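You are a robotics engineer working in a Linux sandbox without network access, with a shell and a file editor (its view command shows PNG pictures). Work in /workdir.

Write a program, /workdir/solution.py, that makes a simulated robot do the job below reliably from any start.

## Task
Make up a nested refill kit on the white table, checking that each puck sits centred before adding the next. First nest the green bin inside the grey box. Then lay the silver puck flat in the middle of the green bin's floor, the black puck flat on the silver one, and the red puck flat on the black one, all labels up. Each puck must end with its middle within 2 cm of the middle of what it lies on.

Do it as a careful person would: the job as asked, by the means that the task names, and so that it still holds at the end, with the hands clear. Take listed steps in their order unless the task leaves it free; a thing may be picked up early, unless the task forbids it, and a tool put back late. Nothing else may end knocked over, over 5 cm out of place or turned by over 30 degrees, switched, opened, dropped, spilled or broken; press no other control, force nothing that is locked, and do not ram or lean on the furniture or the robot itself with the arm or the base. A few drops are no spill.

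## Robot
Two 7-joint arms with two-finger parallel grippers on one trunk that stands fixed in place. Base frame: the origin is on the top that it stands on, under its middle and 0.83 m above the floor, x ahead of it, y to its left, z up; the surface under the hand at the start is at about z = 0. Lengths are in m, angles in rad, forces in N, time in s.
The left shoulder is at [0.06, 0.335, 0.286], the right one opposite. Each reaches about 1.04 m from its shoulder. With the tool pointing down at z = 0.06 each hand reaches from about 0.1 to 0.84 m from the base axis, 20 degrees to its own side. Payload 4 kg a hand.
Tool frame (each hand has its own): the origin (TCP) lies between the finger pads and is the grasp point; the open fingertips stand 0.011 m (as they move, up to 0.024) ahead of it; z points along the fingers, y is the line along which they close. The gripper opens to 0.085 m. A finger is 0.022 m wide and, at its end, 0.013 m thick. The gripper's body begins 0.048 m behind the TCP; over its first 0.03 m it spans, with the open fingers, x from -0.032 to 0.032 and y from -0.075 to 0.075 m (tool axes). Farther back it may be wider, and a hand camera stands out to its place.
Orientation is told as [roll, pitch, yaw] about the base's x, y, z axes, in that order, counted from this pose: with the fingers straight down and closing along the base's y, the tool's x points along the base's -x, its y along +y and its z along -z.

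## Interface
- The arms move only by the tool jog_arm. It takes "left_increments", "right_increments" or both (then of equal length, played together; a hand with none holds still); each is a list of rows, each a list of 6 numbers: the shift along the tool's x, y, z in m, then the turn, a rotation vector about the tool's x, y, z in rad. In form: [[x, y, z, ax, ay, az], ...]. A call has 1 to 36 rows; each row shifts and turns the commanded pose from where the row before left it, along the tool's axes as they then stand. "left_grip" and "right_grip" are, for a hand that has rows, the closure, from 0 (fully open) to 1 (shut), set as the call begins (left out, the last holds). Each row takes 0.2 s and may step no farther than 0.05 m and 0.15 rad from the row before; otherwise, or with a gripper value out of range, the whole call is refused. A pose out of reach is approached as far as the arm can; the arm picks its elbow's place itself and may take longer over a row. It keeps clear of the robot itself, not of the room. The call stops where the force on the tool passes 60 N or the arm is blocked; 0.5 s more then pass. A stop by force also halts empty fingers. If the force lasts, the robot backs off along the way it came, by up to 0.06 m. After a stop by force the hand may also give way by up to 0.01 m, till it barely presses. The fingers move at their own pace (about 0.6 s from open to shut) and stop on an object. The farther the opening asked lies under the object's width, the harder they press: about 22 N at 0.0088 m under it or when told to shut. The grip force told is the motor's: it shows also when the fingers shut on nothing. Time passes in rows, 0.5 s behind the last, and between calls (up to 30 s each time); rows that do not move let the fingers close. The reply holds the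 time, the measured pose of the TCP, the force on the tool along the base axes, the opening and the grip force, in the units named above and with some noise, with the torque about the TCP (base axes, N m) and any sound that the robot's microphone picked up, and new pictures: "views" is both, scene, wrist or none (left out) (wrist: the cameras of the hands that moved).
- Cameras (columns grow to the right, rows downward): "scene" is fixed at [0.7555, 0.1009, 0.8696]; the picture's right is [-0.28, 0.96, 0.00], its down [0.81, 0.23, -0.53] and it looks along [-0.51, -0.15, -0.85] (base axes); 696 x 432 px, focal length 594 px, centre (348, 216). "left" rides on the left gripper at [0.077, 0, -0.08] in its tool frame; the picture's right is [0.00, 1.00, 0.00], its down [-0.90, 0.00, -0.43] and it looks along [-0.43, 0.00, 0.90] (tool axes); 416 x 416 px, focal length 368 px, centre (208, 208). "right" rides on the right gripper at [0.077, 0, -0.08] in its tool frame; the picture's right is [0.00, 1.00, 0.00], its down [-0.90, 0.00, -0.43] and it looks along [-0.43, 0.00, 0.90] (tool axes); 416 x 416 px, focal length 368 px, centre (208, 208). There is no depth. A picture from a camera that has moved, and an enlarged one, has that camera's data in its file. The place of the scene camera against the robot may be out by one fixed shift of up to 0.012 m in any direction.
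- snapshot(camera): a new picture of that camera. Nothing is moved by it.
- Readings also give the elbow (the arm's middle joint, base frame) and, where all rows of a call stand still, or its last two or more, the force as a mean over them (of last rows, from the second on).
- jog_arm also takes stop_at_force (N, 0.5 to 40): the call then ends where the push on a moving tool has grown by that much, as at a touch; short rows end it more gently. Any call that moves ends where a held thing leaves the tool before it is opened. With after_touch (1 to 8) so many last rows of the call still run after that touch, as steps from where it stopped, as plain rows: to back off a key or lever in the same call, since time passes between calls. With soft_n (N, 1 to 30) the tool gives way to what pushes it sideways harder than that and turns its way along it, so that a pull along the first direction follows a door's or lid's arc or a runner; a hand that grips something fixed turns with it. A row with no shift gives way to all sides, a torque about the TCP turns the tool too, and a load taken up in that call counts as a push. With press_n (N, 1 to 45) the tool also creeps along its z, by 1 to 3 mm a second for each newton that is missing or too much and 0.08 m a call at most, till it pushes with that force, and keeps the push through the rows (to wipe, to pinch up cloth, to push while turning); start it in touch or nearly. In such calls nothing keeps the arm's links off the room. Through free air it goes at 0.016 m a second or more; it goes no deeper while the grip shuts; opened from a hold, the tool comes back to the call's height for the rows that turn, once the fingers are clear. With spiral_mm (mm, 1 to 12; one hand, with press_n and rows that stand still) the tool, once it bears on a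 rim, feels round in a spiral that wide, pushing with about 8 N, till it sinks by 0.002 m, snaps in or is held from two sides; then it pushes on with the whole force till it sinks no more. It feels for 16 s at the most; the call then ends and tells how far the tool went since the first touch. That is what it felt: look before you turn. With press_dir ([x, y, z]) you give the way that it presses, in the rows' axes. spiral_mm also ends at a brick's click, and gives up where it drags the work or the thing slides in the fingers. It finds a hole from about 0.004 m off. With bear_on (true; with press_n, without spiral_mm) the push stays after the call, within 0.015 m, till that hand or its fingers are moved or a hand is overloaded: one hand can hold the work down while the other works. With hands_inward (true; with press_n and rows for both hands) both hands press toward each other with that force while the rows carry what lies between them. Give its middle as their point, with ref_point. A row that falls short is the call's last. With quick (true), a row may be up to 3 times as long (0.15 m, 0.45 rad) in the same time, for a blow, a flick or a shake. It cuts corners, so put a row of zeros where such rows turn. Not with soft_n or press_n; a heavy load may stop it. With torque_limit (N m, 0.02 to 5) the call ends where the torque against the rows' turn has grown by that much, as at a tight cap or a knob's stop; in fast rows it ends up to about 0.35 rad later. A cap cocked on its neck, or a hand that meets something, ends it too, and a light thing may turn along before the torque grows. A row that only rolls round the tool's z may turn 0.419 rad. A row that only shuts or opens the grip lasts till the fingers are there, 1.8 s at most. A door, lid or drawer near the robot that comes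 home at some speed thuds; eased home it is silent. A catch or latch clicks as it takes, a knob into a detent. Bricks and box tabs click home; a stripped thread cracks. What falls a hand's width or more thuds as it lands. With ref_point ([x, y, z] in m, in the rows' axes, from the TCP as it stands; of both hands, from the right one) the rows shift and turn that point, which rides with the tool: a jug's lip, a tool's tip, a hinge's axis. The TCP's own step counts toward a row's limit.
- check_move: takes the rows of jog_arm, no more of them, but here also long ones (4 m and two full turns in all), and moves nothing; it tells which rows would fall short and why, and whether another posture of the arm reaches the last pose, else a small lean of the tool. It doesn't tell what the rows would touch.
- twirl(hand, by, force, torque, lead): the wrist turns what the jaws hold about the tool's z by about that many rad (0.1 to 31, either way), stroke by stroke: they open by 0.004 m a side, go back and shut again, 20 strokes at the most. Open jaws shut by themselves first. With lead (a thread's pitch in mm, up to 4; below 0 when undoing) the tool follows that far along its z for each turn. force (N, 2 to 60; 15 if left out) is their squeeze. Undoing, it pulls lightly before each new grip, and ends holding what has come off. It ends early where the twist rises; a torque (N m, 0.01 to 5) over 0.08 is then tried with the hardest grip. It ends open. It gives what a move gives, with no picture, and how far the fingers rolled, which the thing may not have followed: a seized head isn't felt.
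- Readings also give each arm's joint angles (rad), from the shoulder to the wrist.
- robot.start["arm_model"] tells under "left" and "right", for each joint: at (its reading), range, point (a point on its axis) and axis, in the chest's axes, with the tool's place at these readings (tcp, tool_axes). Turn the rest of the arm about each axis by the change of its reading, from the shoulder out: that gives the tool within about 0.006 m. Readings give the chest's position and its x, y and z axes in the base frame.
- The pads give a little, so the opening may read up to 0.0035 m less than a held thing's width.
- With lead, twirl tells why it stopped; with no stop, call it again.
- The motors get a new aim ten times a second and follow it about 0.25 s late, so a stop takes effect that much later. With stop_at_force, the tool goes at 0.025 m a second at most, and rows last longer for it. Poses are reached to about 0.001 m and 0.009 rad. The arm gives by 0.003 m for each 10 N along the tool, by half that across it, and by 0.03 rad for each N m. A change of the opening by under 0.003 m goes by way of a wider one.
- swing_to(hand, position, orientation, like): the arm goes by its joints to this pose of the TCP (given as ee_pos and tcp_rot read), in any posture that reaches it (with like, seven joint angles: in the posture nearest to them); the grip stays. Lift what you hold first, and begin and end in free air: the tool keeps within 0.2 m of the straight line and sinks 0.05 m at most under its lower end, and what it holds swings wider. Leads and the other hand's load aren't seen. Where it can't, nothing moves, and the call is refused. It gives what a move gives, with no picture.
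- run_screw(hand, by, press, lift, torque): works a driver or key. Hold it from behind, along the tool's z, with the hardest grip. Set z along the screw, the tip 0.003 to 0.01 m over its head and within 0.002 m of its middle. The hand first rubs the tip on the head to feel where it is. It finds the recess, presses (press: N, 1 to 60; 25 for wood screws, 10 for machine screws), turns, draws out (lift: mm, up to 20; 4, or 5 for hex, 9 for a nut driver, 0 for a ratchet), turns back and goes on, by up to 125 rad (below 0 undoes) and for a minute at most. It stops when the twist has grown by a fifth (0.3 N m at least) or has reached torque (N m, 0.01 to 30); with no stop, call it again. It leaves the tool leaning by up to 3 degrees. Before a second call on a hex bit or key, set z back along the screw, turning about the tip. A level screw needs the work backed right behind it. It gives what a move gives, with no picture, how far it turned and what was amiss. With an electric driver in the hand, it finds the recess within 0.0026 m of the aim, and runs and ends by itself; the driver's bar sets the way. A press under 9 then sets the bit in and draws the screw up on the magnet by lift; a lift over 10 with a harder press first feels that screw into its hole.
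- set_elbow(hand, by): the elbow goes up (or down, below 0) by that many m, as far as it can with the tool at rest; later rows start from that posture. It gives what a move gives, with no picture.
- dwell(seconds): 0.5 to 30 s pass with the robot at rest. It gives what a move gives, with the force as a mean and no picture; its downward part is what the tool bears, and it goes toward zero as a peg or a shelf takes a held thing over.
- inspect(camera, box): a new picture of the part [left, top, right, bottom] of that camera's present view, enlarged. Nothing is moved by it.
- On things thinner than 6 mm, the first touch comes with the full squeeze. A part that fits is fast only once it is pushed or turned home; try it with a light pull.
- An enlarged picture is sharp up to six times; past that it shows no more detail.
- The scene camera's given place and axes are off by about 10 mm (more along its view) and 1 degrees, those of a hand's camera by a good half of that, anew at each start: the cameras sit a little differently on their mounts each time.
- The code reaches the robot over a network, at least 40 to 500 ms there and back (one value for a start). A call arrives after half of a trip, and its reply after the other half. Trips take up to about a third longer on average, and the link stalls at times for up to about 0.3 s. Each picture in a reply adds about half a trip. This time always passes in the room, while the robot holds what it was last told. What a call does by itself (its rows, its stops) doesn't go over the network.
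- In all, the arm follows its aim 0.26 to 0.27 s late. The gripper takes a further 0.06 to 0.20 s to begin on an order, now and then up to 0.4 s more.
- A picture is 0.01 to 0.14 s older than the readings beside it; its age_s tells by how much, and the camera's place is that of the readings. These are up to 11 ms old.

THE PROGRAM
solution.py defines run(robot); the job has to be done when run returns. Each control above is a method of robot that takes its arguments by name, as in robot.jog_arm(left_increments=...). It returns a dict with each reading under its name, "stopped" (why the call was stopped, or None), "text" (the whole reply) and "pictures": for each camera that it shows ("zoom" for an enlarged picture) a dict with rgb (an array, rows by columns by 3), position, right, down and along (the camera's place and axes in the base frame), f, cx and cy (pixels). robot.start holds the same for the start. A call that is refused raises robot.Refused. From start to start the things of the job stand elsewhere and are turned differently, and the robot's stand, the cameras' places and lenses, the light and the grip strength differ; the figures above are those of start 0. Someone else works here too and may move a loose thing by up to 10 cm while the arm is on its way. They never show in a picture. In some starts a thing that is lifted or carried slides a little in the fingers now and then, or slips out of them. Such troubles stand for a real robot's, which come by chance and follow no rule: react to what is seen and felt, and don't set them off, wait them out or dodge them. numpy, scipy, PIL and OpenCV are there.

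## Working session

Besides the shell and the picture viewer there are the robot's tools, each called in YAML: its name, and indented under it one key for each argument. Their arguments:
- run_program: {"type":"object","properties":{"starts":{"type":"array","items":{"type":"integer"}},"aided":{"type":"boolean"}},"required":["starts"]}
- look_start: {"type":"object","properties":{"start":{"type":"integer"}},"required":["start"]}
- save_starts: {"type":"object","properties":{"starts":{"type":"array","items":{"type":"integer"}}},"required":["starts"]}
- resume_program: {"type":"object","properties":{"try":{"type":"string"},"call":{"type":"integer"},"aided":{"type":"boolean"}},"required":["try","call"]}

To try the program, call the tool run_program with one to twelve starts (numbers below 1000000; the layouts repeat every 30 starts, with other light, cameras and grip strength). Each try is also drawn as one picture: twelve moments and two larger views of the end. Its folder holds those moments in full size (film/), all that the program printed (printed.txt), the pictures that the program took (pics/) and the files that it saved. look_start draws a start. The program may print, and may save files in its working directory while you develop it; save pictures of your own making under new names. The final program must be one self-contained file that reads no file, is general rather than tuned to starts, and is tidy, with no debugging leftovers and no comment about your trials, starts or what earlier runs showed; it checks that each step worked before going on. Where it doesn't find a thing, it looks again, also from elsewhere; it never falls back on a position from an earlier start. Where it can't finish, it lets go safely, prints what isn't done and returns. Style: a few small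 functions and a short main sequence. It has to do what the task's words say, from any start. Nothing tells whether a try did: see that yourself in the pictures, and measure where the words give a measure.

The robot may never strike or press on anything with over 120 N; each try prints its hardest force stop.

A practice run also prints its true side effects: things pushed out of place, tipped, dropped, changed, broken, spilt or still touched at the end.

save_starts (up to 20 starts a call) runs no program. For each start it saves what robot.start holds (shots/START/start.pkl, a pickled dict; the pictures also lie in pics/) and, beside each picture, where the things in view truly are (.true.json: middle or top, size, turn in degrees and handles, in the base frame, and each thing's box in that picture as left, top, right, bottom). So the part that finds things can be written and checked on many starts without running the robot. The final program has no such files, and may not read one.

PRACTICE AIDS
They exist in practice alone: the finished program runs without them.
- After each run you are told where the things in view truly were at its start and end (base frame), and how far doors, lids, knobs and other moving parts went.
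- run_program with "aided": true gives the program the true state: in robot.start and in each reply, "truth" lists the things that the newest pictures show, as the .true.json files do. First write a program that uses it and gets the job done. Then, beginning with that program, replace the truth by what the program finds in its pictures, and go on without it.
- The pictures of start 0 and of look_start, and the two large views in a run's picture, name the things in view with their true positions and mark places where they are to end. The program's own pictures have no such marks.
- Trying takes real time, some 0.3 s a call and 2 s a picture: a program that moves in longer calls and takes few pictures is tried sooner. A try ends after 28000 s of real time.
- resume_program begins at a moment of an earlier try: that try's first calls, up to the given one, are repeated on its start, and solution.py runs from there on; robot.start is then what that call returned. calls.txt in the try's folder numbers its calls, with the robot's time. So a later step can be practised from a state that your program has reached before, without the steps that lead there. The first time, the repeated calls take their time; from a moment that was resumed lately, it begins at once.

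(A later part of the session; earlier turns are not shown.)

```bash
cd /workdir && cat src/c_clear.py src/e_job.py
```

```text
# ---------------------------------------------------------------- clearance

Solid = namedtuple("Solid", "frame half radius")  # a box with these half sizes, grown round its z by the radius

WALLS = {  # middle and half sizes, in the thing's own frame
    "box": [((s * 0.0665, 0, 0.03), (0.0035, 0.1, 0.03)) for s in (-1, 1)]
    + [((0, s * 0.0965, 0.03), (0.07, 0.0035, 0.03)) for s in (-1, 1)],
    "bin": [((-0.002, s * 0.0498, 0.036), (0.058, 0.0015, 0.036)) for s in (-1, 1)]
    + [((0.054, 0, 0.036), (0.0013, 0.05, 0.035)), ((0.059, 0, 0.063), (0.0063, 0.05, 0.008)),
       ((-0.058, 0, 0.018), (0.007, 0.05, 0.018))],
    "binder": [((0, 0, 0.165), (0.155, 0.051, 0.165))],
}


def rod(a, b, radius):
    a, along = np.array(a), np.subtract(b, a)
    frame = pose(*(a + along / 2), np.arctan2(along[1], along[0]), np.arctan2(np.hypot(*along[:2]), along[2]))
    return Solid(frame, (0, 0, np.linalg.norm(along) / 2), radius)


MAST = [rod((0, 0, 0), (0, 0, 0.09), 0.054), rod((0, 0, 0.1), (-0.2, 0, 1.0), 0.026),
        Solid(pose(-0.022, 0, 0.1), (0.094, 0.025, 0.022), 0.005)]


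def solids_of(name, frame):
    if name in PUCKS:
        return [Solid(frame, (0, 0, PUCK_H / 2), PUCK_R)]
    return [Solid(frame @ pose(*middle), half, 0) for middle, half in WALLS[name]]


def tip_reach(width):
    """How far the fingertips stand ahead of the TCP at this opening."""
    return np.sqrt(0.0575 ** 2 - (width / 2 - 0.0057) ** 2) - 0.0333


def hand_balls(width):
    """Balls (x, y, z, radius in the tool frame) that cover the fingers, the hand and its cameras."""
    finger = [(0.0065, 0.004), (0.0065, 0.012), (0.0075, 0.022), (0.008, 0.032), (0.016, 0.041), (0.023, 0.042), (0.029, 0.042)]
    balls = [(x, s * (width / 2 + out), tip_reach(width) - up, 0.0065)
             for s in (-1, 1) for out, up in finger for x in ((-0.005, 0.005) if up < 0.03 else (-0.008, 0.008))]
    balls += [(0, s * y, z, r) for s in (-1, 1)
              for y, z, r in ((0.062, -0.064, 0.014), (0.06, -0.085, 0.016), (0.035, -0.07, 0.022))]
    balls += [(0, 0, z, 0.046) for z in np.linspace(-0.105, -0.31, 6)]
    balls += [(-0.042, 0, -0.092, 0.022), (0.077, 0, -0.097, 0.022), (0.06, 0.025, -0.15, 0.03), (0.06, -0.025, -0.15, 0.03)]
    return np.array(balls)


def load_balls(name, grasp):
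    """Balls that cover a thing held with this grasp (the tool's pose in the thing's frame)."""
    points, radius = (np.array(list(product(np.linspace(-0.055, 0.055, 5), np.linspace(-0.04, 0.04, 4), (0.012, 0.06)))), 0.012) \
        if name == "bin" else (np.zeros((1, 3)), PUCK_R)
    return np.c_[place(np.linalg.inv(grasp), points), np.full(len(points), radius)]


def distance(solid, points):
    """How far points lie outside the solid."""
    x, y, z = np.moveaxis(np.maximum(np.abs((points - solid.frame[:3, 3]) @ solid.frame[:3, :3]) - solid.half, 0), -1, 0)
    return np.hypot(np.maximum(np.hypot(x, y) - solid.radius, 0), z)


def clearances(arm, joints, balls, solids):
    """For each row of joint angles, the room between the arm and each solid, its own foot and the table."""
    tools, points, _ = arm.forward(joints)
    share = np.linspace(0, 1, 6)[:, None]
    links = [points[:, None, 3] + share * part * (points[:, None, end] - points[:, None, 3]) for end, part in ((5, 0.9), (1, 0.5))]
    hand = place(tools, balls[:, :3])
    centres, radii = np.concatenate([hand, *links], 1), np.r_[balls[:, 3], np.full(12, 0.05)]
    rooms = [distance(solid, centres) - radii for solid in solids]
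    rooms.append(distance(rod(arm.base[:3, 3], arm.points[1], 0.062), hand) - balls[:, 3])
    rooms.append((hand[..., 2] - balls[:, 3] - 0.005)[:, balls[:, 2] < -0.05])
    return np.stack([room.min(1) for room in rooms], 1)


def column_cost(arm, tools, width, solids, top):
    """Joint angles at these tool poses, and the cost of going straight down to each from the height top."""
    shape, tools = tools.shape[:-2], tools.reshape(-1, 4, 4)
    joints, cost, balls = np.zeros((len(tools), 7)), np.zeros(len(tools)), hand_balls(width)
    for share in (0, 1, 0.12, 0.25, 0.4, 0.6):
        alive = np.flatnonzero(np.isfinite(cost))
        if len(alive):
            angles, spare = arm.inverse(raised(tools[alive], share * np.maximum(top - tools[alive, 2, 3], 0)))
            if share == 0:
                joints[alive] = angles
            rooms = np.c_[clearances(arm, angles, balls, solids), 0.08 * spare + 0.005 * np.sign(spare)]
            good = (rooms.min(1) > 0) & (np.abs(angles - joints[alive]).max(1) < 1.5)
            cost[alive] = np.where(good, np.maximum(cost[alive], np.exp(-rooms / 0.008).sum(1)), np.inf)
    return joints.reshape(shape + (7,)), cost.reshape(shape)


def route(arm, start, goal, balls, solids):
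    """A clear path between tool poses: straight up, across by the joints, straight down. None if there is none."""
    best, best_cost, share = None, np.inf, 0.5 - 0.5 * np.cos(np.linspace(0, np.pi, 25))[:, None]
    for height in (0.15, 0.21, 0.3, HIGH, HIGH + 0.07):
        ends = np.array([raised(end, max(0, height - end[2, 3])) for end in (start, goal)])
        (first, last), spare = arm.inverse(ends)
        for lead in (1, 0.4, 2.5) if spare.min() > -0.06 else ():
            joints = first + share ** np.r_[lead, np.ones(5), lead] * (last - first)
            rooms = clearances(arm, joints, balls, solids)
            cost = np.exp(-rooms / 0.025).sum(1).max() + height + 0.1 * (lead != 1)
            if cost < best_cost and np.all(rooms > np.minimum(rooms[0] - 0.001, 0)):
                best, best_cost = np.array([start, *arm.forward(joints)[0][:-1], ends[1], goal]), cost
    return best


def paced(corners):
    """Poses along a path through these corners, as far apart as a row may step, and closer at its ends."""
    fine = np.concatenate([corners[:1], *(line(a, b, 0.003, 0.01) for a, b in zip(corners, corners[1:]))])
    steps = np.array([step(a, b) for a, b in zip(fine, fine[1:])])
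    done = np.cumsum(np.maximum(np.linalg.norm(steps[:, :3], axis=1) / 0.044, np.linalg.norm(steps[:, 3:], axis=1) / 0.132))
    marks = np.linspace(0, done[-1], int(done[-1]) + 2)
    marks = np.r_[marks[1] / 3, marks[1:-1], marks[-1] - marks[1] / 3, marks[-1]]
    return fine[1:][np.searchsorted(done, marks)]


# ---------------------------------------------------------------- planning

Plan = namedtuple("Plan", "cost arm pick put grasp width")
Load = namedtuple("Load", "arm name grasp origin")


class Cell:
    """The robot and what it knows of the table."""

    def __init__(self, robot):
        self.robot, self.eyes = robot, Eyes(robot)
        self.arms = [Arm(robot, "left"), Arm(robot, "right")]
        self.things, self.unsure = {}, set()
        self.load, self.tried, self.troubles = None, [], Counter()

    def other(self, arm):
        return self.arms[arm is self.arms[0]]

    def solids(self, arm, without=None):
        """All that this arm has to keep off, with the other arm at rest."""
        other = self.other(arm)
        tool, points, _ = other.forward(other.inverse(lookout_pose(other, other.rest)[None])[0])
        chain = [other.base[:3, 3], *points[0, [1, 3, 5]], tool[0, :3, 3]]
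        found = MAST + [rod(*link) for link in zip(chain, chain[1:], (0.07, 0.08, 0.08, 0.11))]
        return found + [solid for name, frame in self.things.items() if name != without for solid in solids_of(name, frame)]

    def look(self, arm, names, least_move=0.0, merits=None):
        """Take a picture (without an arm, by the scene camera) and note those things that it shows better than the merits."""
        view, merits = self.eyes.view(arm, self.load), {} if merits is None else merits
        for name in names:
            frame, merit = find(view, self.things, name, name in self.unsure)
            if merit > merits.get(name, 1):
                merits[name], known = merit, self.things.get(name)
                if not expected(frame, known) or gap(frame, known) >= least_move:
                    self.note(name, frame)
        return merits

    def note(self, name, frame):
        """Keep a thing's pose; where the bin has moved, the pucks in it have gone along."""
        before = self.things.get(name, frame)
        if name == "bin" and gap(before, frame) >= CLEAR_MOVE:
            for puck in set(PUCKS) & set(self.things):
                if gap(self.things[puck], before) < 0.05:
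                    self.things[puck] = frame @ np.linalg.inv(before) @ self.things[puck]
        self.things[name] = frame
        self.unsure.discard(name)

    def doubt(self, name, why):
        self.unsure.add(name)
        return Trouble(f"the {name} {why}")


def lookout_pose(arm, bearing):
    """High and close to the shoulder, the camera looking out."""
    return arm.base @ pose(yaw=bearing) @ pose(0.17, 0, HIGH + 0.03, 0.4 * arm.side) @ DOWN


def hovering(name, tool):
    return raised(tool, HANDLING[name].hover - tool[2, 3])


def puck_grasps(*pitches):
    """Tool poses on a flat puck, leaning about the closing line, the fingertips just off the ground."""
    pitches = np.radians(pitches)
    lean = np.abs(pitches)
    pinch = 0.003 + 0.002 * np.sin(lean)
    into = (PUCK_H / 2 + pinch - 0.0035 - 0.011 * np.sin(lean)) / np.cos(lean)
    return pose(z=pinch, pitch=pitches) @ pose(z=tip_reach(2 * PUCK_R) - np.maximum(into, 0.002)) @ DOWN


def bin_grasps():
    """Tool poses on the bin's back wall and side walls."""
    walls = [(0.059, 0, np.pi / 2, 0.024), (0.004, 0.0498, 0, 0.012), (0.004, -0.0498, 0, 0.012)]
    return np.array([pose(x, y, BIN_H - 0.008, yaw + flip, pitch) @ pose(z=tip_reach(0.008) + 0.008 - depth) @ DOWN
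                     for (x, y, yaw, depth), flip, pitch in product(walls, (0, np.pi), np.radians(LEANS))])


def reach_costs(cell, arm, name, tools, width):
    """Joint angles at these tool poses, and what speaks against each: little room, clutter, lean, turning, earlier failures."""
    joints, cost = column_cost(arm, tools, width, cell.solids(arm, name), HANDLING[name].hover)
    balls = hand_balls(width)
    centres = place(tools, balls[:, :3])
    cost += 3 * np.max(cell.eyes.clutter_near(centres, 0.005) * (centres[..., 2] - balls[:, 3] < 0.036), -1)
    cost += 1.8 * np.arccos(np.clip(-tools[..., 2, 2], -1, 1)) ** 2 + 0.08 * np.abs(joints - arm.joints).max(-1)
    return joints, cost + sum(2.0 * (unlike(tools, tool) < 0.03) for tool in cell.tried)


def way(cell, arm, start, goal, name=None, grasp=None):
    """A path for the open hand, or for the hand that holds the named thing with this grasp."""
    balls = np.r_[hand_balls(HANDLING[name].release), load_balls(name, grasp)] if name else hand_balls(OPEN)
    return route(arm, start, goal, balls, cell.solids(arm, name))


def best_plan(cell, name, grasps, goals, arms):
    """The cheapest way for one of the arms to take the thing with one of the grasps and set it on one of the goals, or None."""
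    frame, plans, puts = cell.things[name], [], goals[:, None] @ grasps
    picks = (frame @ pose(yaw=TURNS if name in PUCKS and label_up(frame) else [0]))[:, None] @ grasps
    for arm in arms if len(goals) else ():
        put_joints, put_cost = reach_costs(cell, arm, name, puts, HANDLING[name].release)
        for narrower, width in enumerate(HANDLING[name].openings):
            joints, cost = reach_costs(cell, arm, name, picks, width)
            cost += 0.4 * narrower + 6 * np.abs(grasps[:, 1, 3])
            total = cost[:, None] + put_cost + 0.08 * np.abs(joints[:, None] - put_joints).max(-1)
            for index in np.argsort(total, axis=None)[:5]:
                start, goal, grasp = np.unravel_index(index, total.shape)
                plans.append(Plan(total.flat[index], arm, picks[start, grasp], puts[goal, grasp], grasps[grasp], width))
    for plan in sorted((plan for plan in plans if plan.cost < np.inf), key=lambda plan: plan.cost):
        above = hovering(name, plan.pick)
        if way(cell, plan.arm, above, hovering(name, plan.put), name, plan.grasp) is not None and (
                lined_up(plan.arm.aim, above) or way(cell, plan.arm, plan.arm.aim, above) is not None):
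            return plan
    return None


def goals_of(cell, name):
    """The poses in which the thing lies as asked."""
    under = cell.things[BASES[name]]
    if name == "bin":
        return under @ grid(0, 0, BOX_FLOOR, (np.pi / 2, -np.pi / 2), 0)
    if name == "silver":
        return under @ grid(-STACK_SHIFT, 0, BIN_FLOOR + PUCK_H / 2, TURNS, 0)
    return raised(grid(*under[:3, 3], heading(cell.things["bin"]) + TURNS, 0), PUCK_H)


def free_spots(cell, name):
    """A few bare places near the thing, within easy reach of the arm that serves the box."""
    spots = grid(np.arange(0.12, 0.56, 0.02), np.arange(-0.45, 0.75, 0.02), 0.0, 0, 0)
    box, reach = cell.things["box"], 0.09 if name == "bin" else 0.06
    server = min(cell.arms, key=lambda arm: abs(gap(arm.base, box) - 0.42))
    room = np.min([distance(solid, spots[:, :3, 3] + (0, 0, 0.01)) for solid in cell.solids(server, name)], 0)
    spots = spots[(room > reach) & (np.abs(gap(spots, server.base) - 0.45) < 0.16) & (gap(spots, box) > 0.15)]
    return peaks(lambda some: 2 - gap(some, cell.things[name]) - 30 * cell.eyes.clutter_near(some[:, :3, 3], reach / 3), spots, 8, 0.05)


def moves_for(cell, name):
    """Ways to bring the thing on, the most direct first: grasps, and stopovers on the table (None: where it belongs)."""
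    def stopovers(z, pitch):
        return (spots[:, None] @ grid(0, 0, z, TURNS[::2], pitch)).reshape(-1, 4, 4)

    spots, flat = free_spots(cell, name), puck_grasps(*LEANS)
    if name == "bin":
        return [(bin_grasps(), None), (bin_grasps(), stopovers(0, 0))]
    if label_up(cell.things[name]) > 0:
        return [(flat, None), (flat, stopovers(PUCK_H / 2, 0))]
    on_edge, tipping = stopovers(PUCK_R, np.pi / 2), puck_grasps(-40)  # a puck is turned over by two quarter turns
    if len(on_edge):
        costs = [reach_costs(cell, arm, name, on_edge @ tipping, HANDLING[name].openings[0])[1] for arm in cell.arms]
        on_edge = on_edge[np.min(costs, 0) < 2.5]
    if label_up(cell.things[name]) < 0:
        return [(DOWN @ puck_grasps(50), on_edge), (DOWN @ flat, stopovers(PUCK_H / 2, np.pi))]
    by_faces = pose(pitch=-np.pi / 2) @ pose(yaw=[[np.pi / 2], [-np.pi / 2]]) @ puck_grasps(-16, 0, 16)
    return [(tipping, stopovers(PUCK_H / 2, 0)), (by_faces.reshape(-1, 4, 4), on_edge)]


def sits(cell, name):
    """Whether the thing was seen to lie centred on what it belongs on."""
    if cell.unsure & {name, BASES[name]}:
        return False
    frame, under = cell.things[name], cell.things[BASES[name]]
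    if name == "bin":
        return inside(frame, under, (-0.04, -0.055))
    level = abs(frame[2, 3] - goals_of(cell, name)[0, 2, 3]) < 0.01
    return level and label_up(frame) > 0 and gap(frame, under) < (0.016 if name == "silver" else 0.011)


def undone(cell):
    """The things from the first one on that does not sit."""
    return list(dropwhile(lambda name: sits(cell, name), BASES))


# ---------------------------------------------------------------- moving and searching

def lined_up(a, b):
    return gap(a, b) < 0.015 and np.abs(step(a, b)[3:]).max() < 0.25


def travel(cell, arm, goal):
    if lined_up(arm.aim, goal):
        arm.move(goal)
        return
    path = way(cell, arm, arm.aim, goal, *(cell.load[1:3] if cell.load else ()))
    if path is None:
        raise Trouble(f"there is no clear way for the {arm.name} hand")
    arm.jog(paced(path))
    arm.lift_elbow()


def go_to_lookout(cell, arm, bearing=None):
    goal = lookout_pose(arm, arm.rest if bearing is None else bearing)
    if arm.aim[2, 3] < HIGH - 0.01:
        x, y = (arm.aim - arm.base)[:2, 3]
        travel(cell, arm, raised(lookout_pose(arm, np.clip(np.arctan2(y, x), *arm.bearings)), -0.02))
    if np.abs(step(arm.aim, goal)).max() > 0.01:
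        arm.swing(goal)


def survey(cell):
    """Raise both hands, look over the whole table and keep the best sighting of each thing."""
    (left, right), merits = cell.arms, {}
    for arm in cell.arms:
        arm.jog(line(arm.aim, raised(arm.aim, HIGH + 0.01 - arm.aim[2, 3])), HANDLING["red"].openings[0])
    for arm, bearing in ((right, 0.7), (right, None), (left, -0.6), (left, 0.2), (left, None)):
        go_to_lookout(cell, arm, bearing)
        cell.look(arm, ("binder", "box", *BASES), merits=merits)


def look_closely(cell, frame, names):
    """Look for these things from above this place."""
    tools = grid(*frame[:2, 3], 0.25, TURNS, np.radians((0, 16))) @ DOWN @ pose(0.02)
    costs = np.array([reach_costs(cell, arm, "bin", tools, OPEN)[1] + gap(arm.aim, frame) for arm in cell.arms])
    if costs.min() < np.inf:
        arm, tool = cell.arms[costs.min(1).argmin()], tools[costs.min(0).argmin()]
        go_to_lookout(cell, cell.other(arm))
        travel(cell, arm, tool)
        cell.look(arm, names)


def search(cell, name):
    """Look from above where the thing was, then from the lookouts, then by the scene camera, till it is seen."""
    last = cell.things.get(name)
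    if last is not None:
        look_closely(cell, last, ("box", "bin") if name in ("box", "bin") else [name])
    views = [(arm, bearing) for arm in cell.arms for bearing in np.linspace(*arm.bearings, 6)]
    for arm, bearing in sorted(views, key=lambda view: gap(lookout_pose(*view) @ pose(-0.17), pose(0.35) if last is None else last)):
        if name in cell.unsure:
            go_to_lookout(cell, cell.other(arm))
            go_to_lookout(cell, arm, bearing)
            cell.look(arm, [name])
    if name in cell.unsure and not cell.look(None, [name]):
        raise Trouble(f"the {name} cannot be found")


# ---------------------------------------------------------------- picking and placing

def has_moved(cell, arm, name, by=CLEAR_MOVE):
    """Look from a poor place: only a clear move of the thing is noted."""
    before = cell.things[name]
    cell.look(arm, [name], by)
    return cell.things[name] is not before


def approach(cell, arm, name, tool, aim, landmark):
    """Come down over the pose that aim() gives from its own look, till the landmark stays where it was seen."""
    for _ in range(5):
        travel(cell, arm, hovering(name, tool))
        tool = aim()
        if lined_up(hovering(name, tool), arm.aim):
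            arm.move(raised(tool, LOW))
            if not landmark or not has_moved(cell, arm, landmark):
                return tool
    raise Trouble(f"the {arm.name} hand could not line up")


def holding(cell):
    low, high = HANDLING[cell.load.name].held
    return low < cell.load.arm.width < high


def check_hold(cell):
    if not holding(cell):
        raise Trouble(f"the {cell.load.name} is not in the fingers")


def pick(cell, name, plan, replan):
    def aim():
        nonlocal plan
        if not cell.look(arm, [name]):
            cell.tried.append(plan.pick)
            raise cell.doubt(name, "is not where it was")
        plan = replan([arm]) if label_up(cell.things[name]) == side_up else None
        if not plan:
            raise Trouble(f"the {name} cannot be taken as planned")
        if abs(arm.width - plan.width) > 0.004:
            arm.grip(plan.width)
        return plan.pick

    arm, side_up = plan.arm, label_up(cell.things[name])
    tool = approach(cell, arm, name, plan.pick, aim, name)
    cell.tried.append(tool)
    if arm.move(tool, touch=TOUCH):
        if arm.at[2, 3] > tool[2, 3] + 0.006:
            raise cell.doubt(name, "is not clear for the fingers")
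        arm.move(raised(arm.at, 0.002))
    if name == "bin" and has_moved(cell, arm, name):
        raise Trouble("the bin was moved")
    cell.load = Load(arm, name, plan.grasp, tool)
    cell.unsure.add(name)
    arm.grip(0)
    check_hold(cell)
    arm.move(hovering(name, tool), stride=0.02)


def check_base(cell, arm, name):
    """With the thing in hand, see where its base is now, and that all that was laid before still sits."""
    if name == "bin":
        has_moved(cell, arm, "box", 0.02)
    elif "bin" not in cell.look(arm, sorted({"bin", BASES[name]}), 0 if name == "silver" else CLEAR_MOVE):
        raise cell.doubt("bin", "is not where it was")
    elif undone(cell)[0] != name:
        raise cell.doubt(undone(cell)[0], "no longer sits")


def set_down(cell, stopovers):
    """Lower the load where it belongs, or on one of the stopovers, till it bears there, and let go."""
    def best_tool():
        check_hold(cell)
        tools = (goals_of(cell, name) if stopovers is None else stopovers) @ grasp
        cost = reach_costs(cell, arm, name, tools, HANDLING[name].release)[1]
        if cost.min() == np.inf:
            raise Trouble(f"there is no room to set the {name} down")
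        return tools[cost.argmin()]

    def aim():
        if stopovers is None:
            check_base(cell, arm, name)
        return best_tool()

    arm, name, grasp, _ = cell.load
    tool = approach(cell, arm, name, best_tool(), aim, "bin" if name in PUCKS and stopovers is None else None)
    if not arm.move(raised(tool, -0.009), touch=TOUCH) or arm.at[2, 3] > tool[2, 3] + HANDLING[name].sag:
        cell.tried.append(tool)
        raise cell.doubt(BASES[name], f"did not take the {name} at the right height")
    release(cell, tool)


def release(cell, tool):
    arm, name, grasp, _ = cell.load
    cell.things[name], cell.load = tool @ np.linalg.inv(grasp), None
    arm.grip(HANDLING[name].release)
    arm.move(hovering(name, arm.aim))
    cell.look(arm, [name])


def transfer(cell, name, aside=False):
    """Carry the thing to where it belongs, or else to a stopover on its way there."""
    def plan_for(arms):
        return best_plan(cell, name, grasps, goals_of(cell, name) if stopovers is None else stopovers, arms)

    for grasps, stopovers in moves_for(cell, name):
        plan = None if aside and stopovers is None else plan_for(cell.arms)
        if plan:
            go_to_lookout(cell, cell.other(plan.arm))
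            pick(cell, name, plan, plan_for)
            set_down(cell, stopovers)
            cell.tried.clear()
            return
    raise cell.doubt(name, "lies where no hand can take it")


def free_hands(cell):
    """After trouble: put back what is still held, and raise the open hands."""
    cell.robot.dwell(seconds=1.0)
    if cell.load:
        arm, name, _, origin = cell.load
        arm.grip(0)
        if holding(cell):
            travel(cell, arm, hovering(name, origin))
            arm.move(raised(origin, -0.009), touch=TOUCH)
            release(cell, origin)
        else:
            cell.load = None
            cell.things[name] = pose(*(arm.at - origin)[:2, 3]) @ cell.things[name]  # it fell under the hand
            arm.grip(HANDLING[name].release)
    for arm in cell.arms:
        if arm.aim[2, 3] < HANDLING["bin"].hover:
            arm.move(hovering("bin", arm.aim))


# ---------------------------------------------------------------- the job

def next_step(cell):
    """Bring the first thing that does not sit one step on; a puck that lies in the box too early is laid aside."""
    name, *later = undone(cell)
    box = cell.things.get("box", NOWHERE)
    in_box = [puck for puck in (name, *later) if puck in PUCKS and inside(cell.things.get(puck, NOWHERE), box)]
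    missing = [needed for needed in ("box", BASES[name], name, *in_box) if needed in cell.unsure]
    if missing:
        search(cell, missing[0])
    elif set(in_box) - {name}:
        transfer(cell, max(in_box, key=lambda puck: cell.things[puck][2, 3]), aside=True)
    else:
        transfer(cell, name)
        if name == "bin":
            cell.unsure.add("box")


def attempt(action, cell):
    """Run an action; tells whether it went without trouble."""
    try:
        action(cell)
    except (Trouble, cell.robot.Refused) as trouble:
        print("Trouble:", trouble)
        cell.troubles[str(trouble)] += 1
        return False
    return True


def withdraw(cell):
    for arm in cell.arms:
        go_to_lookout(cell, arm)


def report(cell):
    for name, base in BASES.items():
        if name in undone(cell):
            print(f"NOT DONE: the {name} does not sit on the {base}.")
        else:
            print(f"The {name} sits on the {base}, {1000 * gap(cell.things[name], cell.things[base]):.0f} mm off its middle.")


def run(robot):
    cell = Cell(robot)
    fine = any(attempt(survey, cell) for _ in range(3))
    cell.unsure = {"box"} | set(BASES) - set(cell.things)  # the box has to be known better than it shows from afar
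    for _ in range(MOST_STEPS):
        if undone(cell) and max(cell.troubles.values(), default=0) < PATIENCE:
            fine = attempt(next_step if fine else free_hands, cell)
    if not fine:
        attempt(free_hands, cell)
    attempt(withdraw, cell)
    report(cell)
```

```bash
cd /workdir && cat src/d_see.py
```

```text
# ---------------------------------------------------------------- shapes

def block(xs, ys, zs):
    return np.array(list(product(xs, ys, zs)))


def ring(radius, z, count=20):
    angles = 2 * np.pi * np.arange(count) / count
    return np.c_[radius * np.cos(angles), radius * np.sin(angles), np.full(count, z)]


def rounded(x, y, z):
    return np.r_[block((-x, x), (0.005 - y, y - 0.005), [z]), block((0.005 - x, x - 0.005), (-y, y), [z])]


def bin_parts():
    """The corners of the bin's body, its two side walls and its back lip."""
    side = ((-0.052, 0), (0.0554, 0), (0.0554, BIN_H), (-0.065, 0.036), (-0.051, BIN_H))
    spans = ((side[:4], (-0.051, 0.051)), (side, (0.048, 0.051)), (side, (-0.048, -0.051)))
    parts = [np.array([(x, y, z) for x, z in profile for y in ys]) for profile, ys in spans]
    return parts + [block((0.055, 0.065), (-0.047, 0.047), (0.057, 0.0705))]


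def finger_parts(width):
    """Convex parts that cover the fingers with some margin."""
    tip, half = tip_reach(width), width / 2
    sizes = ((0.0125, half - 0.0015, half + 0.009, -0.001, 0.04), (0.01, half, half + 0.016, 0.008, 0.04),
             (0.014, half, half + 0.04, 0.038, 0.06), (0.02, 0, half + 0.01, 0.055, 0.06))
    return [block((-x, x), (s * inner, s * outer), (tip - front, tip - back))
            for s in (-1, 1) for x, inner, outer, front, back in sizes]


Edges = namedtuple("Edges", "points tangents faces lengths")


def edges_of(corners, spacing=0.02):
    """Short pieces of a convex part's edges, each with the two faces that meet in it."""
    hull, pieces = ConvexHull(corners), []
    for face, corner in product(range(len(hull.simplices)), range(3)):
        faces = hull.equations[[face, hull.neighbors[face, corner]], :3]
        if face < hull.neighbors[face, corner] and faces[0] @ faces[1] < 0.999:
            a, b = hull.points[np.delete(hull.simplices[face], corner)]
            length, tangent = np.linalg.norm(b - a), np.cross(*faces)
            count = int(length / spacing) + 1
            pieces += [(a + (b - a) * (i + 0.5) / count, tangent / np.linalg.norm(tangent), faces, length / count)
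                       for i in range(count)]
    return Edges(*(np.array(column, np.float32) for column in zip(*pieces)))


def pad_edges(width):
    """The edges of the finger pads near their tips."""
    tip = tip_reach(width) - 0.0015
    pads = [block((-0.011, 0.011), (s * width / 2, s * (width / 2 + 0.0075)), (tip - 0.037, tip)) for s in (-1, 1)]
    edges = Edges(*map(np.concatenate, zip(*(edges_of(pad, 0.005) for pad in pads))))
    return Edges(*(column[edges.points[:, 2] > tip - 0.02] for column in edges))


BIN_PARTS, BINDER_PARTS = bin_parts(), [block((-0.1425, 0.1425), (-0.039, 0.039), (0, 0.318))]
PUCK_CORNERS = np.r_[ring(PUCK_R, PUCK_H / 2), ring(PUCK_R, -PUCK_H / 2)]
PUCK_EDGES, BOX_EDGES = edges_of(PUCK_CORNERS), edges_of(np.r_[rounded(0.065, 0.0955, 0), rounded(0.07, 0.1, 0.06)])
FACE = np.array([point for point in block(*[np.linspace(-0.015, 0.015, 13)] * 2, [PUCK_H / 2]) if np.hypot(*point[:2]) < 0.0165])


# ---------------------------------------------------------------- pictures

def table_points(spacing):
    return np.stack(np.meshgrid(np.arange(-0.1, 0.76, spacing), np.arange(-0.75, 1.1, spacing), 0), -1)[:, :, 0]


class View:
    """A picture, white-balanced, and its camera."""

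    def __init__(self, picture):
        rgb = cv2.GaussianBlur(picture["rgb"].astype(np.float32), (0, 0), 0.7)
        pale = rgb[rgb.min(2) > np.maximum(0.7 * rgb.max(2), 90)]
        white = np.median(pale, 0) if len(pale) > 5000 else np.ones(3, np.float32)
        self.rgb = rgb * white.mean() / white
        self.colour, self.shade = np.log(self.rgb + 25), np.log(self.rgb.mean(2) + 25)
        self.table_shade = np.percentile(self.shade, 80)
        self.frame = pose(*picture["position"])
        self.frame[:3, :3] = np.transpose([picture[axis] for axis in ("right", "down", "along")])
        self.focus, self.centre = np.float32(picture["f"]), np.float32([picture["cx"], picture["cy"]]) - 0.5
        self.scale = self.focus / max(self.frame[2, 3] - 0.02, 0.1)  # pixels per m on the table
        self.paper = cv2.GaussianBlur(self.rgb.min(2), (0, 0), np.sqrt(max((0.0014 * self.scale) ** 2 - 1, 0.01)))
        self.hidden = np.zeros(self.shade.shape, bool)

    def pixels(self, frames, points):
        seen = place(np.float32(np.linalg.inv(self.frame) @ frames), np.float32(points))
        return self.centre + self.focus * seen[..., :2] / np.maximum(seen[..., 2:], 0.005)

    def sample(self, image, frames, points, border=cv2.BORDER_CONSTANT):
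        """The image's values at these points of each frame; NaN outside of the picture."""
        return cv2.remap(np.float32(image), self.pixels(frames, points), None, cv2.INTER_LINEAR, None, border, (np.nan,) * 4)

    def silhouettes(self, frames, parts, margin=0):
        """For each frame, a mask of the pixels that these convex parts cover."""
        for corners in zip(*(np.int32(16 * (self.pixels(frames, part) + margin)) for part in parts)):
            mask = np.zeros(np.add(self.shade.shape, 2 * margin), np.uint8)
            for part in corners:
                cv2.fillConvexPoly(mask, cv2.convexHull(part), 1, shift=4)
            yield mask

    def mask(self, frame, parts, margin=0):
        return next(self.silhouettes(frame[None], parts, margin)) > 0

    def tint(self, channel, least):
        """From 0 to 1, how clearly each pixel is red, green or blue."""
        own, rest = self.rgb[..., channel], np.delete(self.rgb, channel, 2).max(2)
        return np.clip(((own - rest) / (own + 20) - least) / 0.1, 0, 1)

    def cluttered(self):
        """The pixels that show something else than the bare table."""
        sharp = cv2.morphologyEx(self.colour, cv2.MORPH_GRADIENT, np.ones((3, 3))).max(2) > 0.15
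        return sharp | (np.ptp(self.colour, axis=2) > 0.3) | (self.shade < max(self.table_shade - 0.8, 4.5))

    def places(self, z, spacing, wanted):
        """Poses at this height over the table that show where the mask is set."""
        points = table_points(spacing)
        return pose(*points[self.sample(wanted, pose(z=z)[None], points) > 0][:, :2].T, z)


# ---------------------------------------------------------------- fitting

def slides(size):
    return grid((0, -size, size), (0, -size, size), 0, 0, 0)


def shifts(size):
    return grid(*[(0, -size, size)] * 3, 0, 0)


def swivels(size):
    return np.concatenate([pose(pivot, yaw=[-14 * size, 14 * size]) @ pose(-pivot) for pivot in (-0.14, 0, 0.14)])


def level_moves(size):
    return np.concatenate([slides(size), swivels(size)])


def edge_moves(size):
    """Level moves in the frame of a puck that stands on its edge."""
    return pose(pitch=-np.pi / 2) @ np.concatenate([slides(size), pose(yaw=[-60 * size, 60 * size])]) @ pose(pitch=np.pi / 2)


def climb(score, frames, size, moves, finest=0.0003):
    """Improve each of the poses by ever smaller moves. Gives the poses, the best first, and their scores."""
    frames, values = frames.copy(), np.zeros(len(frames))
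    while size > finest:
        moving = np.arange(len(frames))
        for _ in range(8):
            if len(moving):
                tried = frames[moving, None] @ moves(size)
                scores = score(tried.reshape(-1, 4, 4), size).reshape(len(moving), -1)
                frames[moving], values[moving] = tried[np.arange(len(moving)), scores.argmax(1)], scores.max(1)
                moving = moving[scores.argmax(1) > 0]
        size /= 2
    return frames[np.argsort(-values)], -np.sort(-values)


def in_parts(function, frames):
    """The function's values for any number of poses."""
    return np.concatenate([np.zeros(0), *(function(frames[first:first + 1000]) for first in range(0, len(frames), 1000))])


def peaks(function, frames, count, apart):
    """The poses with the highest values above 0 that do not lie close together."""
    chosen, values = [], np.nan_to_num(in_parts(function, frames))
    while len(chosen) < count and values.max(initial=0) > 0:
        chosen.append(frames[values.argmax()])
        values = np.where(unlike(frames, chosen[-1]) < apart, 0, values)
    return np.reshape(chosen, (-1, 4, 4))


def darker(across):
    """Rules for an edge. They are given the image at so many steps outward of it."""
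    return 1.3 * np.tanh(np.maximum(across(1) - across(-1), 0) / 0.3) - 0.3


def different(across):
    return 1.5 * np.tanh(np.abs(across(1) - across(-1)).max(-1) / 0.1) - 0.5


def crisp(across):
    inner, middle, outer = np.abs(np.diff([across(steps) for steps in (-3.5, -1.2, 1.2, 3.5)], axis=0)).max(-1)
    return np.tanh((middle - np.maximum(inner, outer)) / 0.06)


def bare_outside(across):
    return 1 - np.maximum(across(2), across(3))


def match(view, image, edges, rule, frames, reach):
    """For each pose of a part: the length of its outline that the image bears out, that is in view, and in all."""
    rays = edges.points - np.float32(np.linalg.inv(frames) @ view.frame[:, 3])[:, None, :3]
    front = [np.sum(rays * edges.faces[:, face], -1) < 0 for face in (0, 1)]
    side = np.float32(front[1]) - front[0]
    if rule in (different, crisp):  # sharp edges count also where they are not part of the outline
        side += front[0] & front[1] & (np.sum(edges.faces[:, 0] * edges.faces[:, 1], 1) < 0.5)
    across = np.cross(edges.tangents, rays)
    span, depth = np.linalg.norm(across, axis=-1), np.linalg.norm(rays, axis=-1)
    outward = across * (side * np.maximum(reach, 1.2 * depth / view.focus) / (span + 1e-9))[..., None]
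    agreement = rule(lambda steps: view.sample(image, frames, edges.points + steps * outward))
    lengths = np.abs(side) * edges.lengths * span / depth
    return np.nansum(lengths * agreement, 1), np.sum(lengths * np.isfinite(agreement), 1), lengths.sum(1)


def edge_share(view, edges, frames, reach, rule=different, image=None):
    """The share of a part's edges for which the rule holds, by default that they show as a change of colour."""
    found, _, whole = match(view, view.colour if image is None else image, edges, rule, frames, reach)
    return found / whole


def camera_shift(sightings):
    """How far a hand's camera sits off its told place, along the tool's axes, by where its pictures show the pads."""
    def score(frames, reach=0.0015):
        return np.mean([edge_share(view, pads, tool @ frames, reach) for view, tool, pads in sightings], 0)

    seeds = peaks(score, grid(*[np.linspace(-0.021, 0.021, 15)] * 3, 0, 0), 20, 0.001)
    frames, values = climb(score, seeds, 0.0016, shifts)
    return -frames[0, :3, 3] if values.max(initial=0) > 0.6 else np.zeros(3)
```

```bash
cd /workdir && cat src/d_find.py dev/z_debug.py dev/z_drop.py dev/z_cfg.py
```

```text
# ---------------------------------------------------------------- finding things

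Sighting = namedtuple("Sighting", "frame merit")  # from a merit of 1 on it is believed
TRUST = 0.7  # added to the merit where the thing is known to be


def strayed(frames, known):
    """A slight preference for the known pose, to settle what a part view leaves open."""
    return 0 if known is None else np.minimum(unlike(frames, known), 0.05)


def fit_silhouette(view, parts, colour, hidden, z, known):
    """The pose in which the parts cover most of this colour and little else, how well they do, and their share in view."""
    colour = colour * ~hidden
    weights, mass = np.float32(2 * colour - ~hidden), cv2.blur(colour, (41, 41))
    spots = view.places(z + parts[0][:, 2].max() / 2, 0.01, mass > 0.2)
    spots = peaks(lambda frames: view.sample(mass, frames, np.zeros((1, 3)))[:, 0], spots, 2, 0.12)
    if not len(spots):
        return None, 0, 0
    seeds = np.concatenate([grid(*spot[:2, 3], z, np.radians(np.arange(0, 360, 30)), 0) for spot in spots])
    if known is not None:
        seeds = np.concatenate([seeds, [pose(*known[:2, 3], z, heading(known))]])

    def score(frames, _):
        sums = [cv2.mean(weights, mask)[0] * cv2.countNonZero(mask) for mask in view.silhouettes(frames, parts)]
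        return np.array(sums) / colour.sum() - 0.2 * strayed(frames, known)

    rough = climb(score, seeds, 0.016, level_moves, 0.005)[0]
    best = climb(score, np.concatenate([rough[:3], rough[0] @ swivels(0.02)]), 0.004, level_moves)[0][0]
    mask, (blobs, _) = view.mask(best, parts) & ~hidden, ndimage.label(ndimage.binary_fill_holes(colour > 0.5) & ~hidden)
    blob = np.isin(blobs, blobs[mask]) & (blobs > 0)
    return best, np.sum(mask & blob) / (np.sum(mask | blob) + 1), mask.sum() / (view.mask(best, parts, 400).sum() + 1)


def inside(frame, box, margin=0.0):
    return np.all(np.abs((np.linalg.inv(box) @ frame)[..., :2, 3]) < np.add((0.07, 0.1), margin), -1)


def find_bin(view, things):
    green, hidden, known, box = view.tint(1, 0.08), view.hidden, things.get("bin"), things.get("box", NOWHERE)
    nested = known is not None and inside(known, box)
    if nested:
        eye = (np.linalg.inv(box) @ view.frame)[:2, 3]
        near_walls = [middle + block(*[(-1, 1)] * 3) * half for middle, half in WALLS["box"] if (eye - middle[:2]) @ middle[:2] > 0]
        hidden = hidden | (view.mask(box, near_walls) & (green < 0.5)) if near_walls else hidden
    frame, purity, share = fit_silhouette(view, BIN_PARTS, green, hidden, BOX_FLOOR * nested, known)
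    if frame is not None:
        frame[2, 3] = BOX_FLOOR * inside(frame, box)
    return Sighting(frame, 20 * (purity - 0.8) * share)


def find_binder(view, things):
    blue = cv2.morphologyEx(np.uint8((view.tint(2, 0.02) > 0.5) & ~view.hidden), cv2.MORPH_OPEN, np.ones((5, 5)))
    blobs, hull = ndimage.label(cv2.dilate(blue, np.ones((31, 31))))[0] * blue, np.zeros(blue.shape, np.float32)
    if blobs.any():
        largest = np.uint8(blobs == np.bincount(blobs[blobs > 0]).argmax())
        cv2.fillConvexPoly(hull, cv2.convexHull(cv2.findNonZero(largest)), 1)
    frame, purity, share = fit_silhouette(view, BINDER_PARTS, hull, view.hidden, 0, None)
    return Sighting(frame, 400 * (purity - 0.85) * share)


def find_box(view, things):
    covered = cv2.dilate(np.uint8(view.hidden | (view.tint(1, 0.08) + view.tint(2, 0.1) > 0.5)), np.ones((5, 5)))
    image, known = np.where(covered, np.nan, np.minimum(view.shade, view.table_shade - 0.1)), things.get("box")
    spots = raised(view.places(0.03, 0.015, ~view.hidden), -0.03)
    if known is not None:
        spots = np.concatenate([spots, known @ grid(*[np.linspace(-0.105, 0.105, 15)] * 2, 0, 0, 0)])

    def score(frames, reach=0.01):
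        return match(view, image, BOX_EDGES, darker, frames, max(reach, 0.002))[0] - strayed(frames, known) + 1

    seeds = (spots[:, None] @ pose(yaw=np.radians(np.arange(-90, 90, 15)))).reshape(-1, 4, 4)
    frames, _ = climb(score, peaks(score, seeds, 30, 0.001), 0.008, level_moves)
    if not len(frames):
        return Sighting(None, 0)
    (found,), (visible,), _ = np.add(match(view, image, BOX_EDGES, darker, frames[:1], 0.01), match(
        view, np.where(covered[..., None], np.nan, view.colour), BOX_EDGES, different, frames[:1], 0.002))
    return Sighting(frames[0], (found - 0.3 * visible) / 0.34)


def flattened(patches, points=FACE):
    """Samples of a puck's face, relative to their mean and without their slope."""
    plane = np.float32(np.linalg.qr(points)[0])
    return (patches - patches @ plane @ plane.T) / (patches.mean(-1, keepdims=True) + 10)


def printed(view, frame):
    """Whether the middle of a flat puck's upper face shows any print."""
    core = FACE[np.hypot(FACE[:, 0], FACE[:, 1]) < 0.0105]
    patch = view.sample(view.paper, pose(*frame[:3, 3])[None], core, cv2.BORDER_REPLICATE)
    return flattened(patch, core).std() * patch.mean() > 4.5


def label_patterns():
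    """The labelled face (paper with a code square over a line of text), turned all ways, on dark to bright bodies."""
    x, y, _ = np.moveaxis(place(pose(yaw=TURNS), FACE), -1, 0)

    def patch(middle, wide, high):
        return special.ndtr((wide - np.abs(x)) / 0.0014) * special.ndtr((high - np.abs(y - middle)) / 0.0014)

    paper, ink = patch(0, 0.0092, 0.0123), 0.38 * patch(0.0037, 0.0046, 0.0047) + 0.3 * patch(-0.0077, 0.0072, 0.0025)
    looks = [(1, body) for body in (0.1, 0.3, 0.5, 0.7, 0.85, 1, 1.2)] + [(0.55, body) for body in (0.9, 1, 1.1)]
    return np.float32(flattened(200 * np.concatenate([paper - dark * ink + body * (1 - paper) for dark, body in looks])))


LABELS = label_patterns()


def label_likeness(patches):
    flat = flattened(patches)
    likeness = 2 * flat @ LABELS.T / (np.sum(flat ** 2, 1)[:, None] + np.sum(LABELS ** 2, 1))
    return likeness.max(1) * np.minimum(patches.max(1) / 150, 1)


def puck_places(view, things, height, spacing, wanted):
    """Where the middle of a puck may be: so high over the table, or in the bin on up to two other pucks."""
    table, span = view.places(height, spacing, wanted), np.arange(-0.04, 0.041, spacing)
    if "box" in things:
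        table[:, 2, 3] += BOX_FLOOR * inside(table, things["box"])
    if "bin" not in things:
        return [table]
    return [table[gap(table, things["bin"]) > 0.055]] + [
        things["bin"] @ grid(span, span, BIN_FLOOR + height + level * PUCK_H, 0, 0) for level in range(3)]


def labelled_pucks(view, things):
    """Sightings of pucks that lie label up."""
    busy = (cv2.morphologyEx(view.paper, cv2.MORPH_GRADIENT, np.ones((int(0.016 * view.scale),) * 2)) > 12) & ~view.hidden

    def label(frames):
        return label_likeness(view.sample(view.paper, frames, FACE, cv2.BORDER_REPLICATE))

    def score(frames, reach):
        return label(frames) + 0.4 * edge_share(view, PUCK_EDGES, frames, max(reach, 0.0007))

    levels = zip(puck_places(view, things, PUCK_H / 2, 0.0025, busy), (60, 10, 10, 10))
    seeds = [peaks(label, places, count, 0.005) for places, count in levels]
    seeds += [things[name][None] for name in PUCKS if name in things and label_up(things[name]) > 0]
    fits = zip(*climb(score, np.concatenate(seeds), 0.0012, slides, 0.0002))
    return [Sighting(frame, (value - 0.75) / 0.3) for frame, value in fits if printed(view, frame)]


def outlined_pucks(view, things, known, lost):
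    """Sightings of pucks that lie flat or stand on edge, by their outline: at the known place, or anywhere if lost."""
    green = view.tint(1, 0.08)
    crowd = cv2.dilate(np.uint8(view.cluttered() & (green < 0.5) & ~view.hidden), np.ones((int(0.004 * view.scale),) * 2))
    _, blobs, sizes, _ = cv2.connectedComponentsWithStats(crowd)
    bulky = crowd * (sizes[blobs, 2:4].max(-1) > 0.1 * view.scale)
    crowd = np.where(view.hidden, 0.5, crowd)

    def alone(frames):
        hollow = view.sample(green, pose(*frames[:, :3, 3].T), ring(0.008, 0.01), cv2.BORDER_REPLICATE).mean(1)
        return edge_share(view, PUCK_EDGES, frames, 0.004, bare_outside, crowd) - hollow

    def score(frames, reach=0.002):
        return sum(edge_share(view, PUCK_EDGES, frames, max(reach, 0.0007), rule) for rule in (different, crisp)) + alone(frames)

    def sighting(frame, value):
        doubtful = not label_up(frame) and bulky[view.mask(frame, [PUCK_CORNERS])].any()
        merit = min((value + alone(frame[None])[0] - 2) / (1.1 if doubtful else 0.66), 1.01)
        return Sighting(pose(*frame[:3, 3]) if label_up(frame) and printed(view, frame) else frame, merit)

    spots = [pose(*known[:2, 3], known[2, 3] - (0 if label_up(known) else PUCK_R - PUCK_H / 2))]
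    if lost:
        busy = cv2.dilate(np.uint8(crowd > 0.5), np.ones((int(0.026 * view.scale),) * 2))
        for places, count in zip(puck_places(view, things, PUCK_H / 2, 0.004, busy), (8, 3, 1, 1)):
            spots += list(peaks(lambda frames: edge_share(view, PUCK_EDGES, frames, 0.004) + alone(frames) - 0.5, places, count, 0.015))
    span, turns = np.linspace(-0.012, 0.012, 7), np.arctan2(known[1, 2], known[0, 2]) + np.radians(np.arange(-80, 81, 20))
    flat, on_edge = grid(span, span, 0, 0, np.pi), grid(span, span, PUCK_R - PUCK_H / 2, turns, np.pi / 2)
    fits = []
    for offsets, moves in ((flat, slides), (on_edge, edge_moves)):
        seeds = np.concatenate([peaks(score, spot @ offsets, 3, 0.001) for spot in spots])
        fits += zip(*climb(score, seeds, 0.002, moves, 0.0002))
    return [sighting(*fit) for fit in sorted(fits, key=lambda fit: -fit[1])]


def colour_name(view, frame, things):
    """Which puck this is. In the bin a side shows green, but there it is known which of them was laid where."""
    side, up = ring(PUCK_R, 0), label_up(frame)
    side = side[np.argsort(side @ (np.linalg.inv(frame) @ view.frame)[:3, 3])[-5:]]
    top, side = (np.median(view.sample(view.rgb, frame[None], part, cv2.BORDER_REPLICATE)[0], 0)
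                 for part in (ring(0.016, up * PUCK_H / 2) if up else side, side))
    if top[0] > 1.25 * top[1:].max() + 8:
        return "red"
    white = view.sample(view.paper, frame[None], FACE, cv2.BORDER_REPLICATE).max() if up > 0 else np.exp(view.table_shade) - 25
    tone = (top + side).mean() / 2 / white
    if "bin" in things and gap(frame, things["bin"]) < 0.055:
        tone = top.mean() / white + 0.12 * (expected(frame, things.get("silver")) - expected(frame, things.get("black")))
    return "black" if tone < 0.45 else "silver"


def expected(frame, known):
    """1 if a thing in this pose lies as it was known to, else 0."""
    return int(known is not None and gap(frame, known) < 0.02 and abs((frame - known)[2, 3]) < 0.008 and label_up(frame) == label_up(known))


def find_puck(view, things, name, lost):
    """The best sighting of this puck that does not lie under a better one in the picture."""
    def trusted(sighting):
        return sighting.merit + TRUST * expected(sighting.frame, things.get(colour_name(view, sighting.frame, things)))

    def sightings():
        yield from sorted(labelled_pucks(view, things), key=trusted, reverse=True)
        known = things.get(name, NOWHERE)
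        if lost or label_up(known) < 1:
            yield from outlined_pucks(view, things, known, lost)

    taken = np.zeros_like(view.hidden)
    for sighting in (sighting for sighting in sightings() if trusted(sighting) > 1):
        mask = view.mask(sighting.frame, [PUCK_CORNERS])
        if colour_name(view, sighting.frame, things) == name and np.sum(mask & ~taken) > 0.5 * mask.sum():
            return sighting
        taken |= mask
    return Sighting(None, 0)


def find(view, things, name, lost=False):
    """A sighting of the thing; one at its known place needs less to be believed."""
    finders = {"box": find_box, "bin": find_bin, "binder": find_binder}
    frame, merit = finders[name](view, things) if name in finders else find_puck(view, things, name, lost)
    return Sighting(frame, 0 if frame is None else merit + TRUST * expected(frame, things.get(name)))


class Eyes:
    """The cameras, and a map of where the table is not bare."""

    def __init__(self, robot):
        self.robot, self.clutter = robot, np.ones(table_points(MAP_STEP).shape[:2])
        self.pad_views, self.shifts = {"left": [], "right": []}, {}

    def view(self, arm, load):
        if arm is None:
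            return View(self.robot.snapshot(camera="scene")["pictures"]["scene"])
        picture = self.robot.snapshot(camera=arm.name)["pictures"][arm.name]
        if len(self.pad_views[arm.name]) < 4 and not load:
            self.pad_views[arm.name].append((View(picture), arm.at, pad_edges(arm.width)))
            self.shifts[arm.name] = camera_shift(self.pad_views[arm.name])
        view = View(picture)
        view.frame[:3, 3] += arm.at[:3, :3] @ self.shifts[arm.name]
        view.hidden = view.mask(arm.at, finger_parts(arm.width))
        if load:
            view.hidden |= view.mask(arm.at @ np.linalg.inv(load.grasp), BIN_PARTS if load.name == "bin" else [1.15 * PUCK_CORNERS])
        elif arm.at[2, 3] > 0.14:
            seen = view.sample(np.where(view.hidden, np.nan, view.cluttered()), pose(z=0.01)[None], table_points(MAP_STEP))
            self.clutter = np.where(np.isnan(seen), self.clutter, seen)
        return view

    def clutter_near(self, points, reach):
        """From 0 to 1, how much of the table around these points is not bare."""
        cells = np.moveaxis((points - table_points(MAP_STEP)[0, 0])[..., 1::-1] / MAP_STEP, -1, 0)
        return ndimage.map_coordinates(ndimage.gaussian_filter(self.clutter, reach / MAP_STEP), cells, order=1, cval=1)


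# ================================================================ development only
import pickle as _pickle
from itertools import combinations as _comb
_S = dict(n=-1, cell=None, out={})
_P = print
def print(*a):
    with open('log.txt', 'a') as f: _P(*a, file=f)
    if str(a[0]).startswith(('Trouble:', 'NOT')): _P(' '.join(map(str, a))[:70])

def _truth(truth, cell):
    th = cell.things; out = {}; held = cell.load.name if cell.load else None
    pk = [x for x in truth if x['name'] == 'puck']
    if len(pk) == 3: names = PUCKS
    else:
        last = _S.setdefault('last', {})
        where = {n: (cell.load.arm.at if n == held else last.get(n, pose(9, 9))) for n in PUCKS}
        names = min(_comb(PUCKS, len(pk)), key=lambda c: sum(min(0.15, np.linalg.norm(where[n][:3, 3] - p['centre']), np.linalg.norm(th.get(n, pose(9))[:3, 3] - p['centre'])) for n, p in zip(c, pk)))
    for n, p in zip(names, pk): out[n] = pose(*p['centre'][:2], np.mean(p['foot_top_z'])); out[n + '_tilt'] = p['tilt']
    for x in truth:
        if x['name'] == 'parts bin': out['bin'] = pose(*x['centre'][:2], x['foot_top_z'][0], np.radians(x['yaw'])); out['bin_tilt'] = x['tilt']
        if x['name'] == 'parts box': out['box'] = pose(*x['centre'][:2], 0, np.radians(x['yaw']))
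        if x['name'] == 'spare box': out['box'] = pose(*x['top'][:2], 0, np.radians(x['yaw']))
        if x['name'] == 'ring binder': out['binder'] = pose(*x['centre'][:2], 0, np.radians(x['yaw'] + 90))
    _S.setdefault('last', {}).update(out)
    return out

class _Robot:
    def __init__(s, r): s.r = r; s.start = r.start; s.Refused = r.Refused; s.calls = 0
    def __getattr__(s, k):
        def call(**kw):
            s.calls += 1; reply = getattr(s.r, k)(**kw); cell = _S['cell']; _S['t'] = reply.get('t') or _S.get('t')
            if k == 'snapshot':
                _S['n'] += 1; _S['out'] = _truth(reply['truth'], cell) if 'truth' in reply else {}; load = cell.load
                _S['dump'] = dict(cam=kw['camera'], pic=reply['pictures'][kw['camera']], truth=reply.get('truth'), known=dict(cell.things), out=_S['out'], held=load.name if load else None, grasp=load.grasp if load else None, arms=[(a.at, a.joints, a.width) for a in cell.arms], shifts=dict(cell.eyes.shifts), call=s.calls)
                _pickle.dump(_S['dump'], open(f"v{_S['n']:03d}.pkl", 'wb'))
            return reply
        return call

_Cell, _find, _run, _pick, _release = Cell, find, run, pick, release
class Cell(_Cell):
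    def __init__(s, robot):
        super().__init__(robot); _S['cell'] = s
        if 'truth' in robot.start: _truth(robot.start['truth'], s)

def find(view, things, name, lost=False):
    f, m = _find(view, things, name, lost); t = _S['out'].get(name); n = _S['n']
    if n > 4 or m > 1:
        txt = f"  v{n} z{view.frame[2, 3]:.2f} {name} m{m:.1f}" + (f" at {np.round(f[:3, 3], 3)} up{label_up(f)}" if f is not None else '')
        if t is not None and f is not None:
            e = (f - t)[:3, 3] * 1000
            txt += f" err {np.round(e)} tilt {_S['out'].get(name + '_tilt')}" + (' BAD' if m > 1 and np.linalg.norm(e) > (20 if view.frame[2, 3] > 0.45 else 8) else ' MISS' if m <= 1 else '')
        elif m > 1 and _S['out']: txt += ' GHOST'
        print(txt)
    return Sighting(f, m)

def pick(cell, name, plan, replan):
    print(f"plan {name} {plan.arm.name} cost {plan.cost:.1f} w {plan.width} pitch {np.degrees(np.arcsin(plan.pick[2, 0])):.0f} to {np.round(plan.put[:3, 3], 3)} t={_S.get('t')} call {cell.robot.calls}")
    _pick(cell, name, plan, replan)

def release(cell, tool):
    print('release', cell.load.name, np.round(step(tool, cell.load.arm.at)[:3] * 1000), cell.load.arm.width)
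    _release(cell, tool)

def run(robot):
    _run(_Robot(robot)); print('T', _S.get('t'))

# harness: drop one thing over the box
import os as _os
_rng = np.random.default_rng(); _S['victim'] = VICTIMS[_rng.integers(len(VICTIMS))]
_set_down = set_down
def set_down(cell, stopovers):
    arm, name, grasp, _ = cell.load
    if name == _S['victim'] and stopovers is None and not _S.get('dropped'):
        _S['dropped'] = True
        tools = goals_of(cell, name) @ grasp; tool = hovering(name, tools[reach_costs(cell, arm, name, tools, 0.045)[1].argmin()])
        off = _rng.uniform(-SPREAD, SPREAD, 2); travel(cell, arm, tool)
        goal = pose(*off) @ tool @ pose(pitch=_rng.uniform(-0.25, 0.25))
        arm.move(goal); arm.jog(line(goal, pose(*_rng.uniform(-0.04, 0.04, 2)) @ goal, 0.012), 0.06)
        raise Trouble(f"dropped {name} {np.round(off, 3)}")
    _set_down(cell, stopovers)
PATIENCE = 2

VICTIMS, SPREAD = PUCKS, 0.035
```

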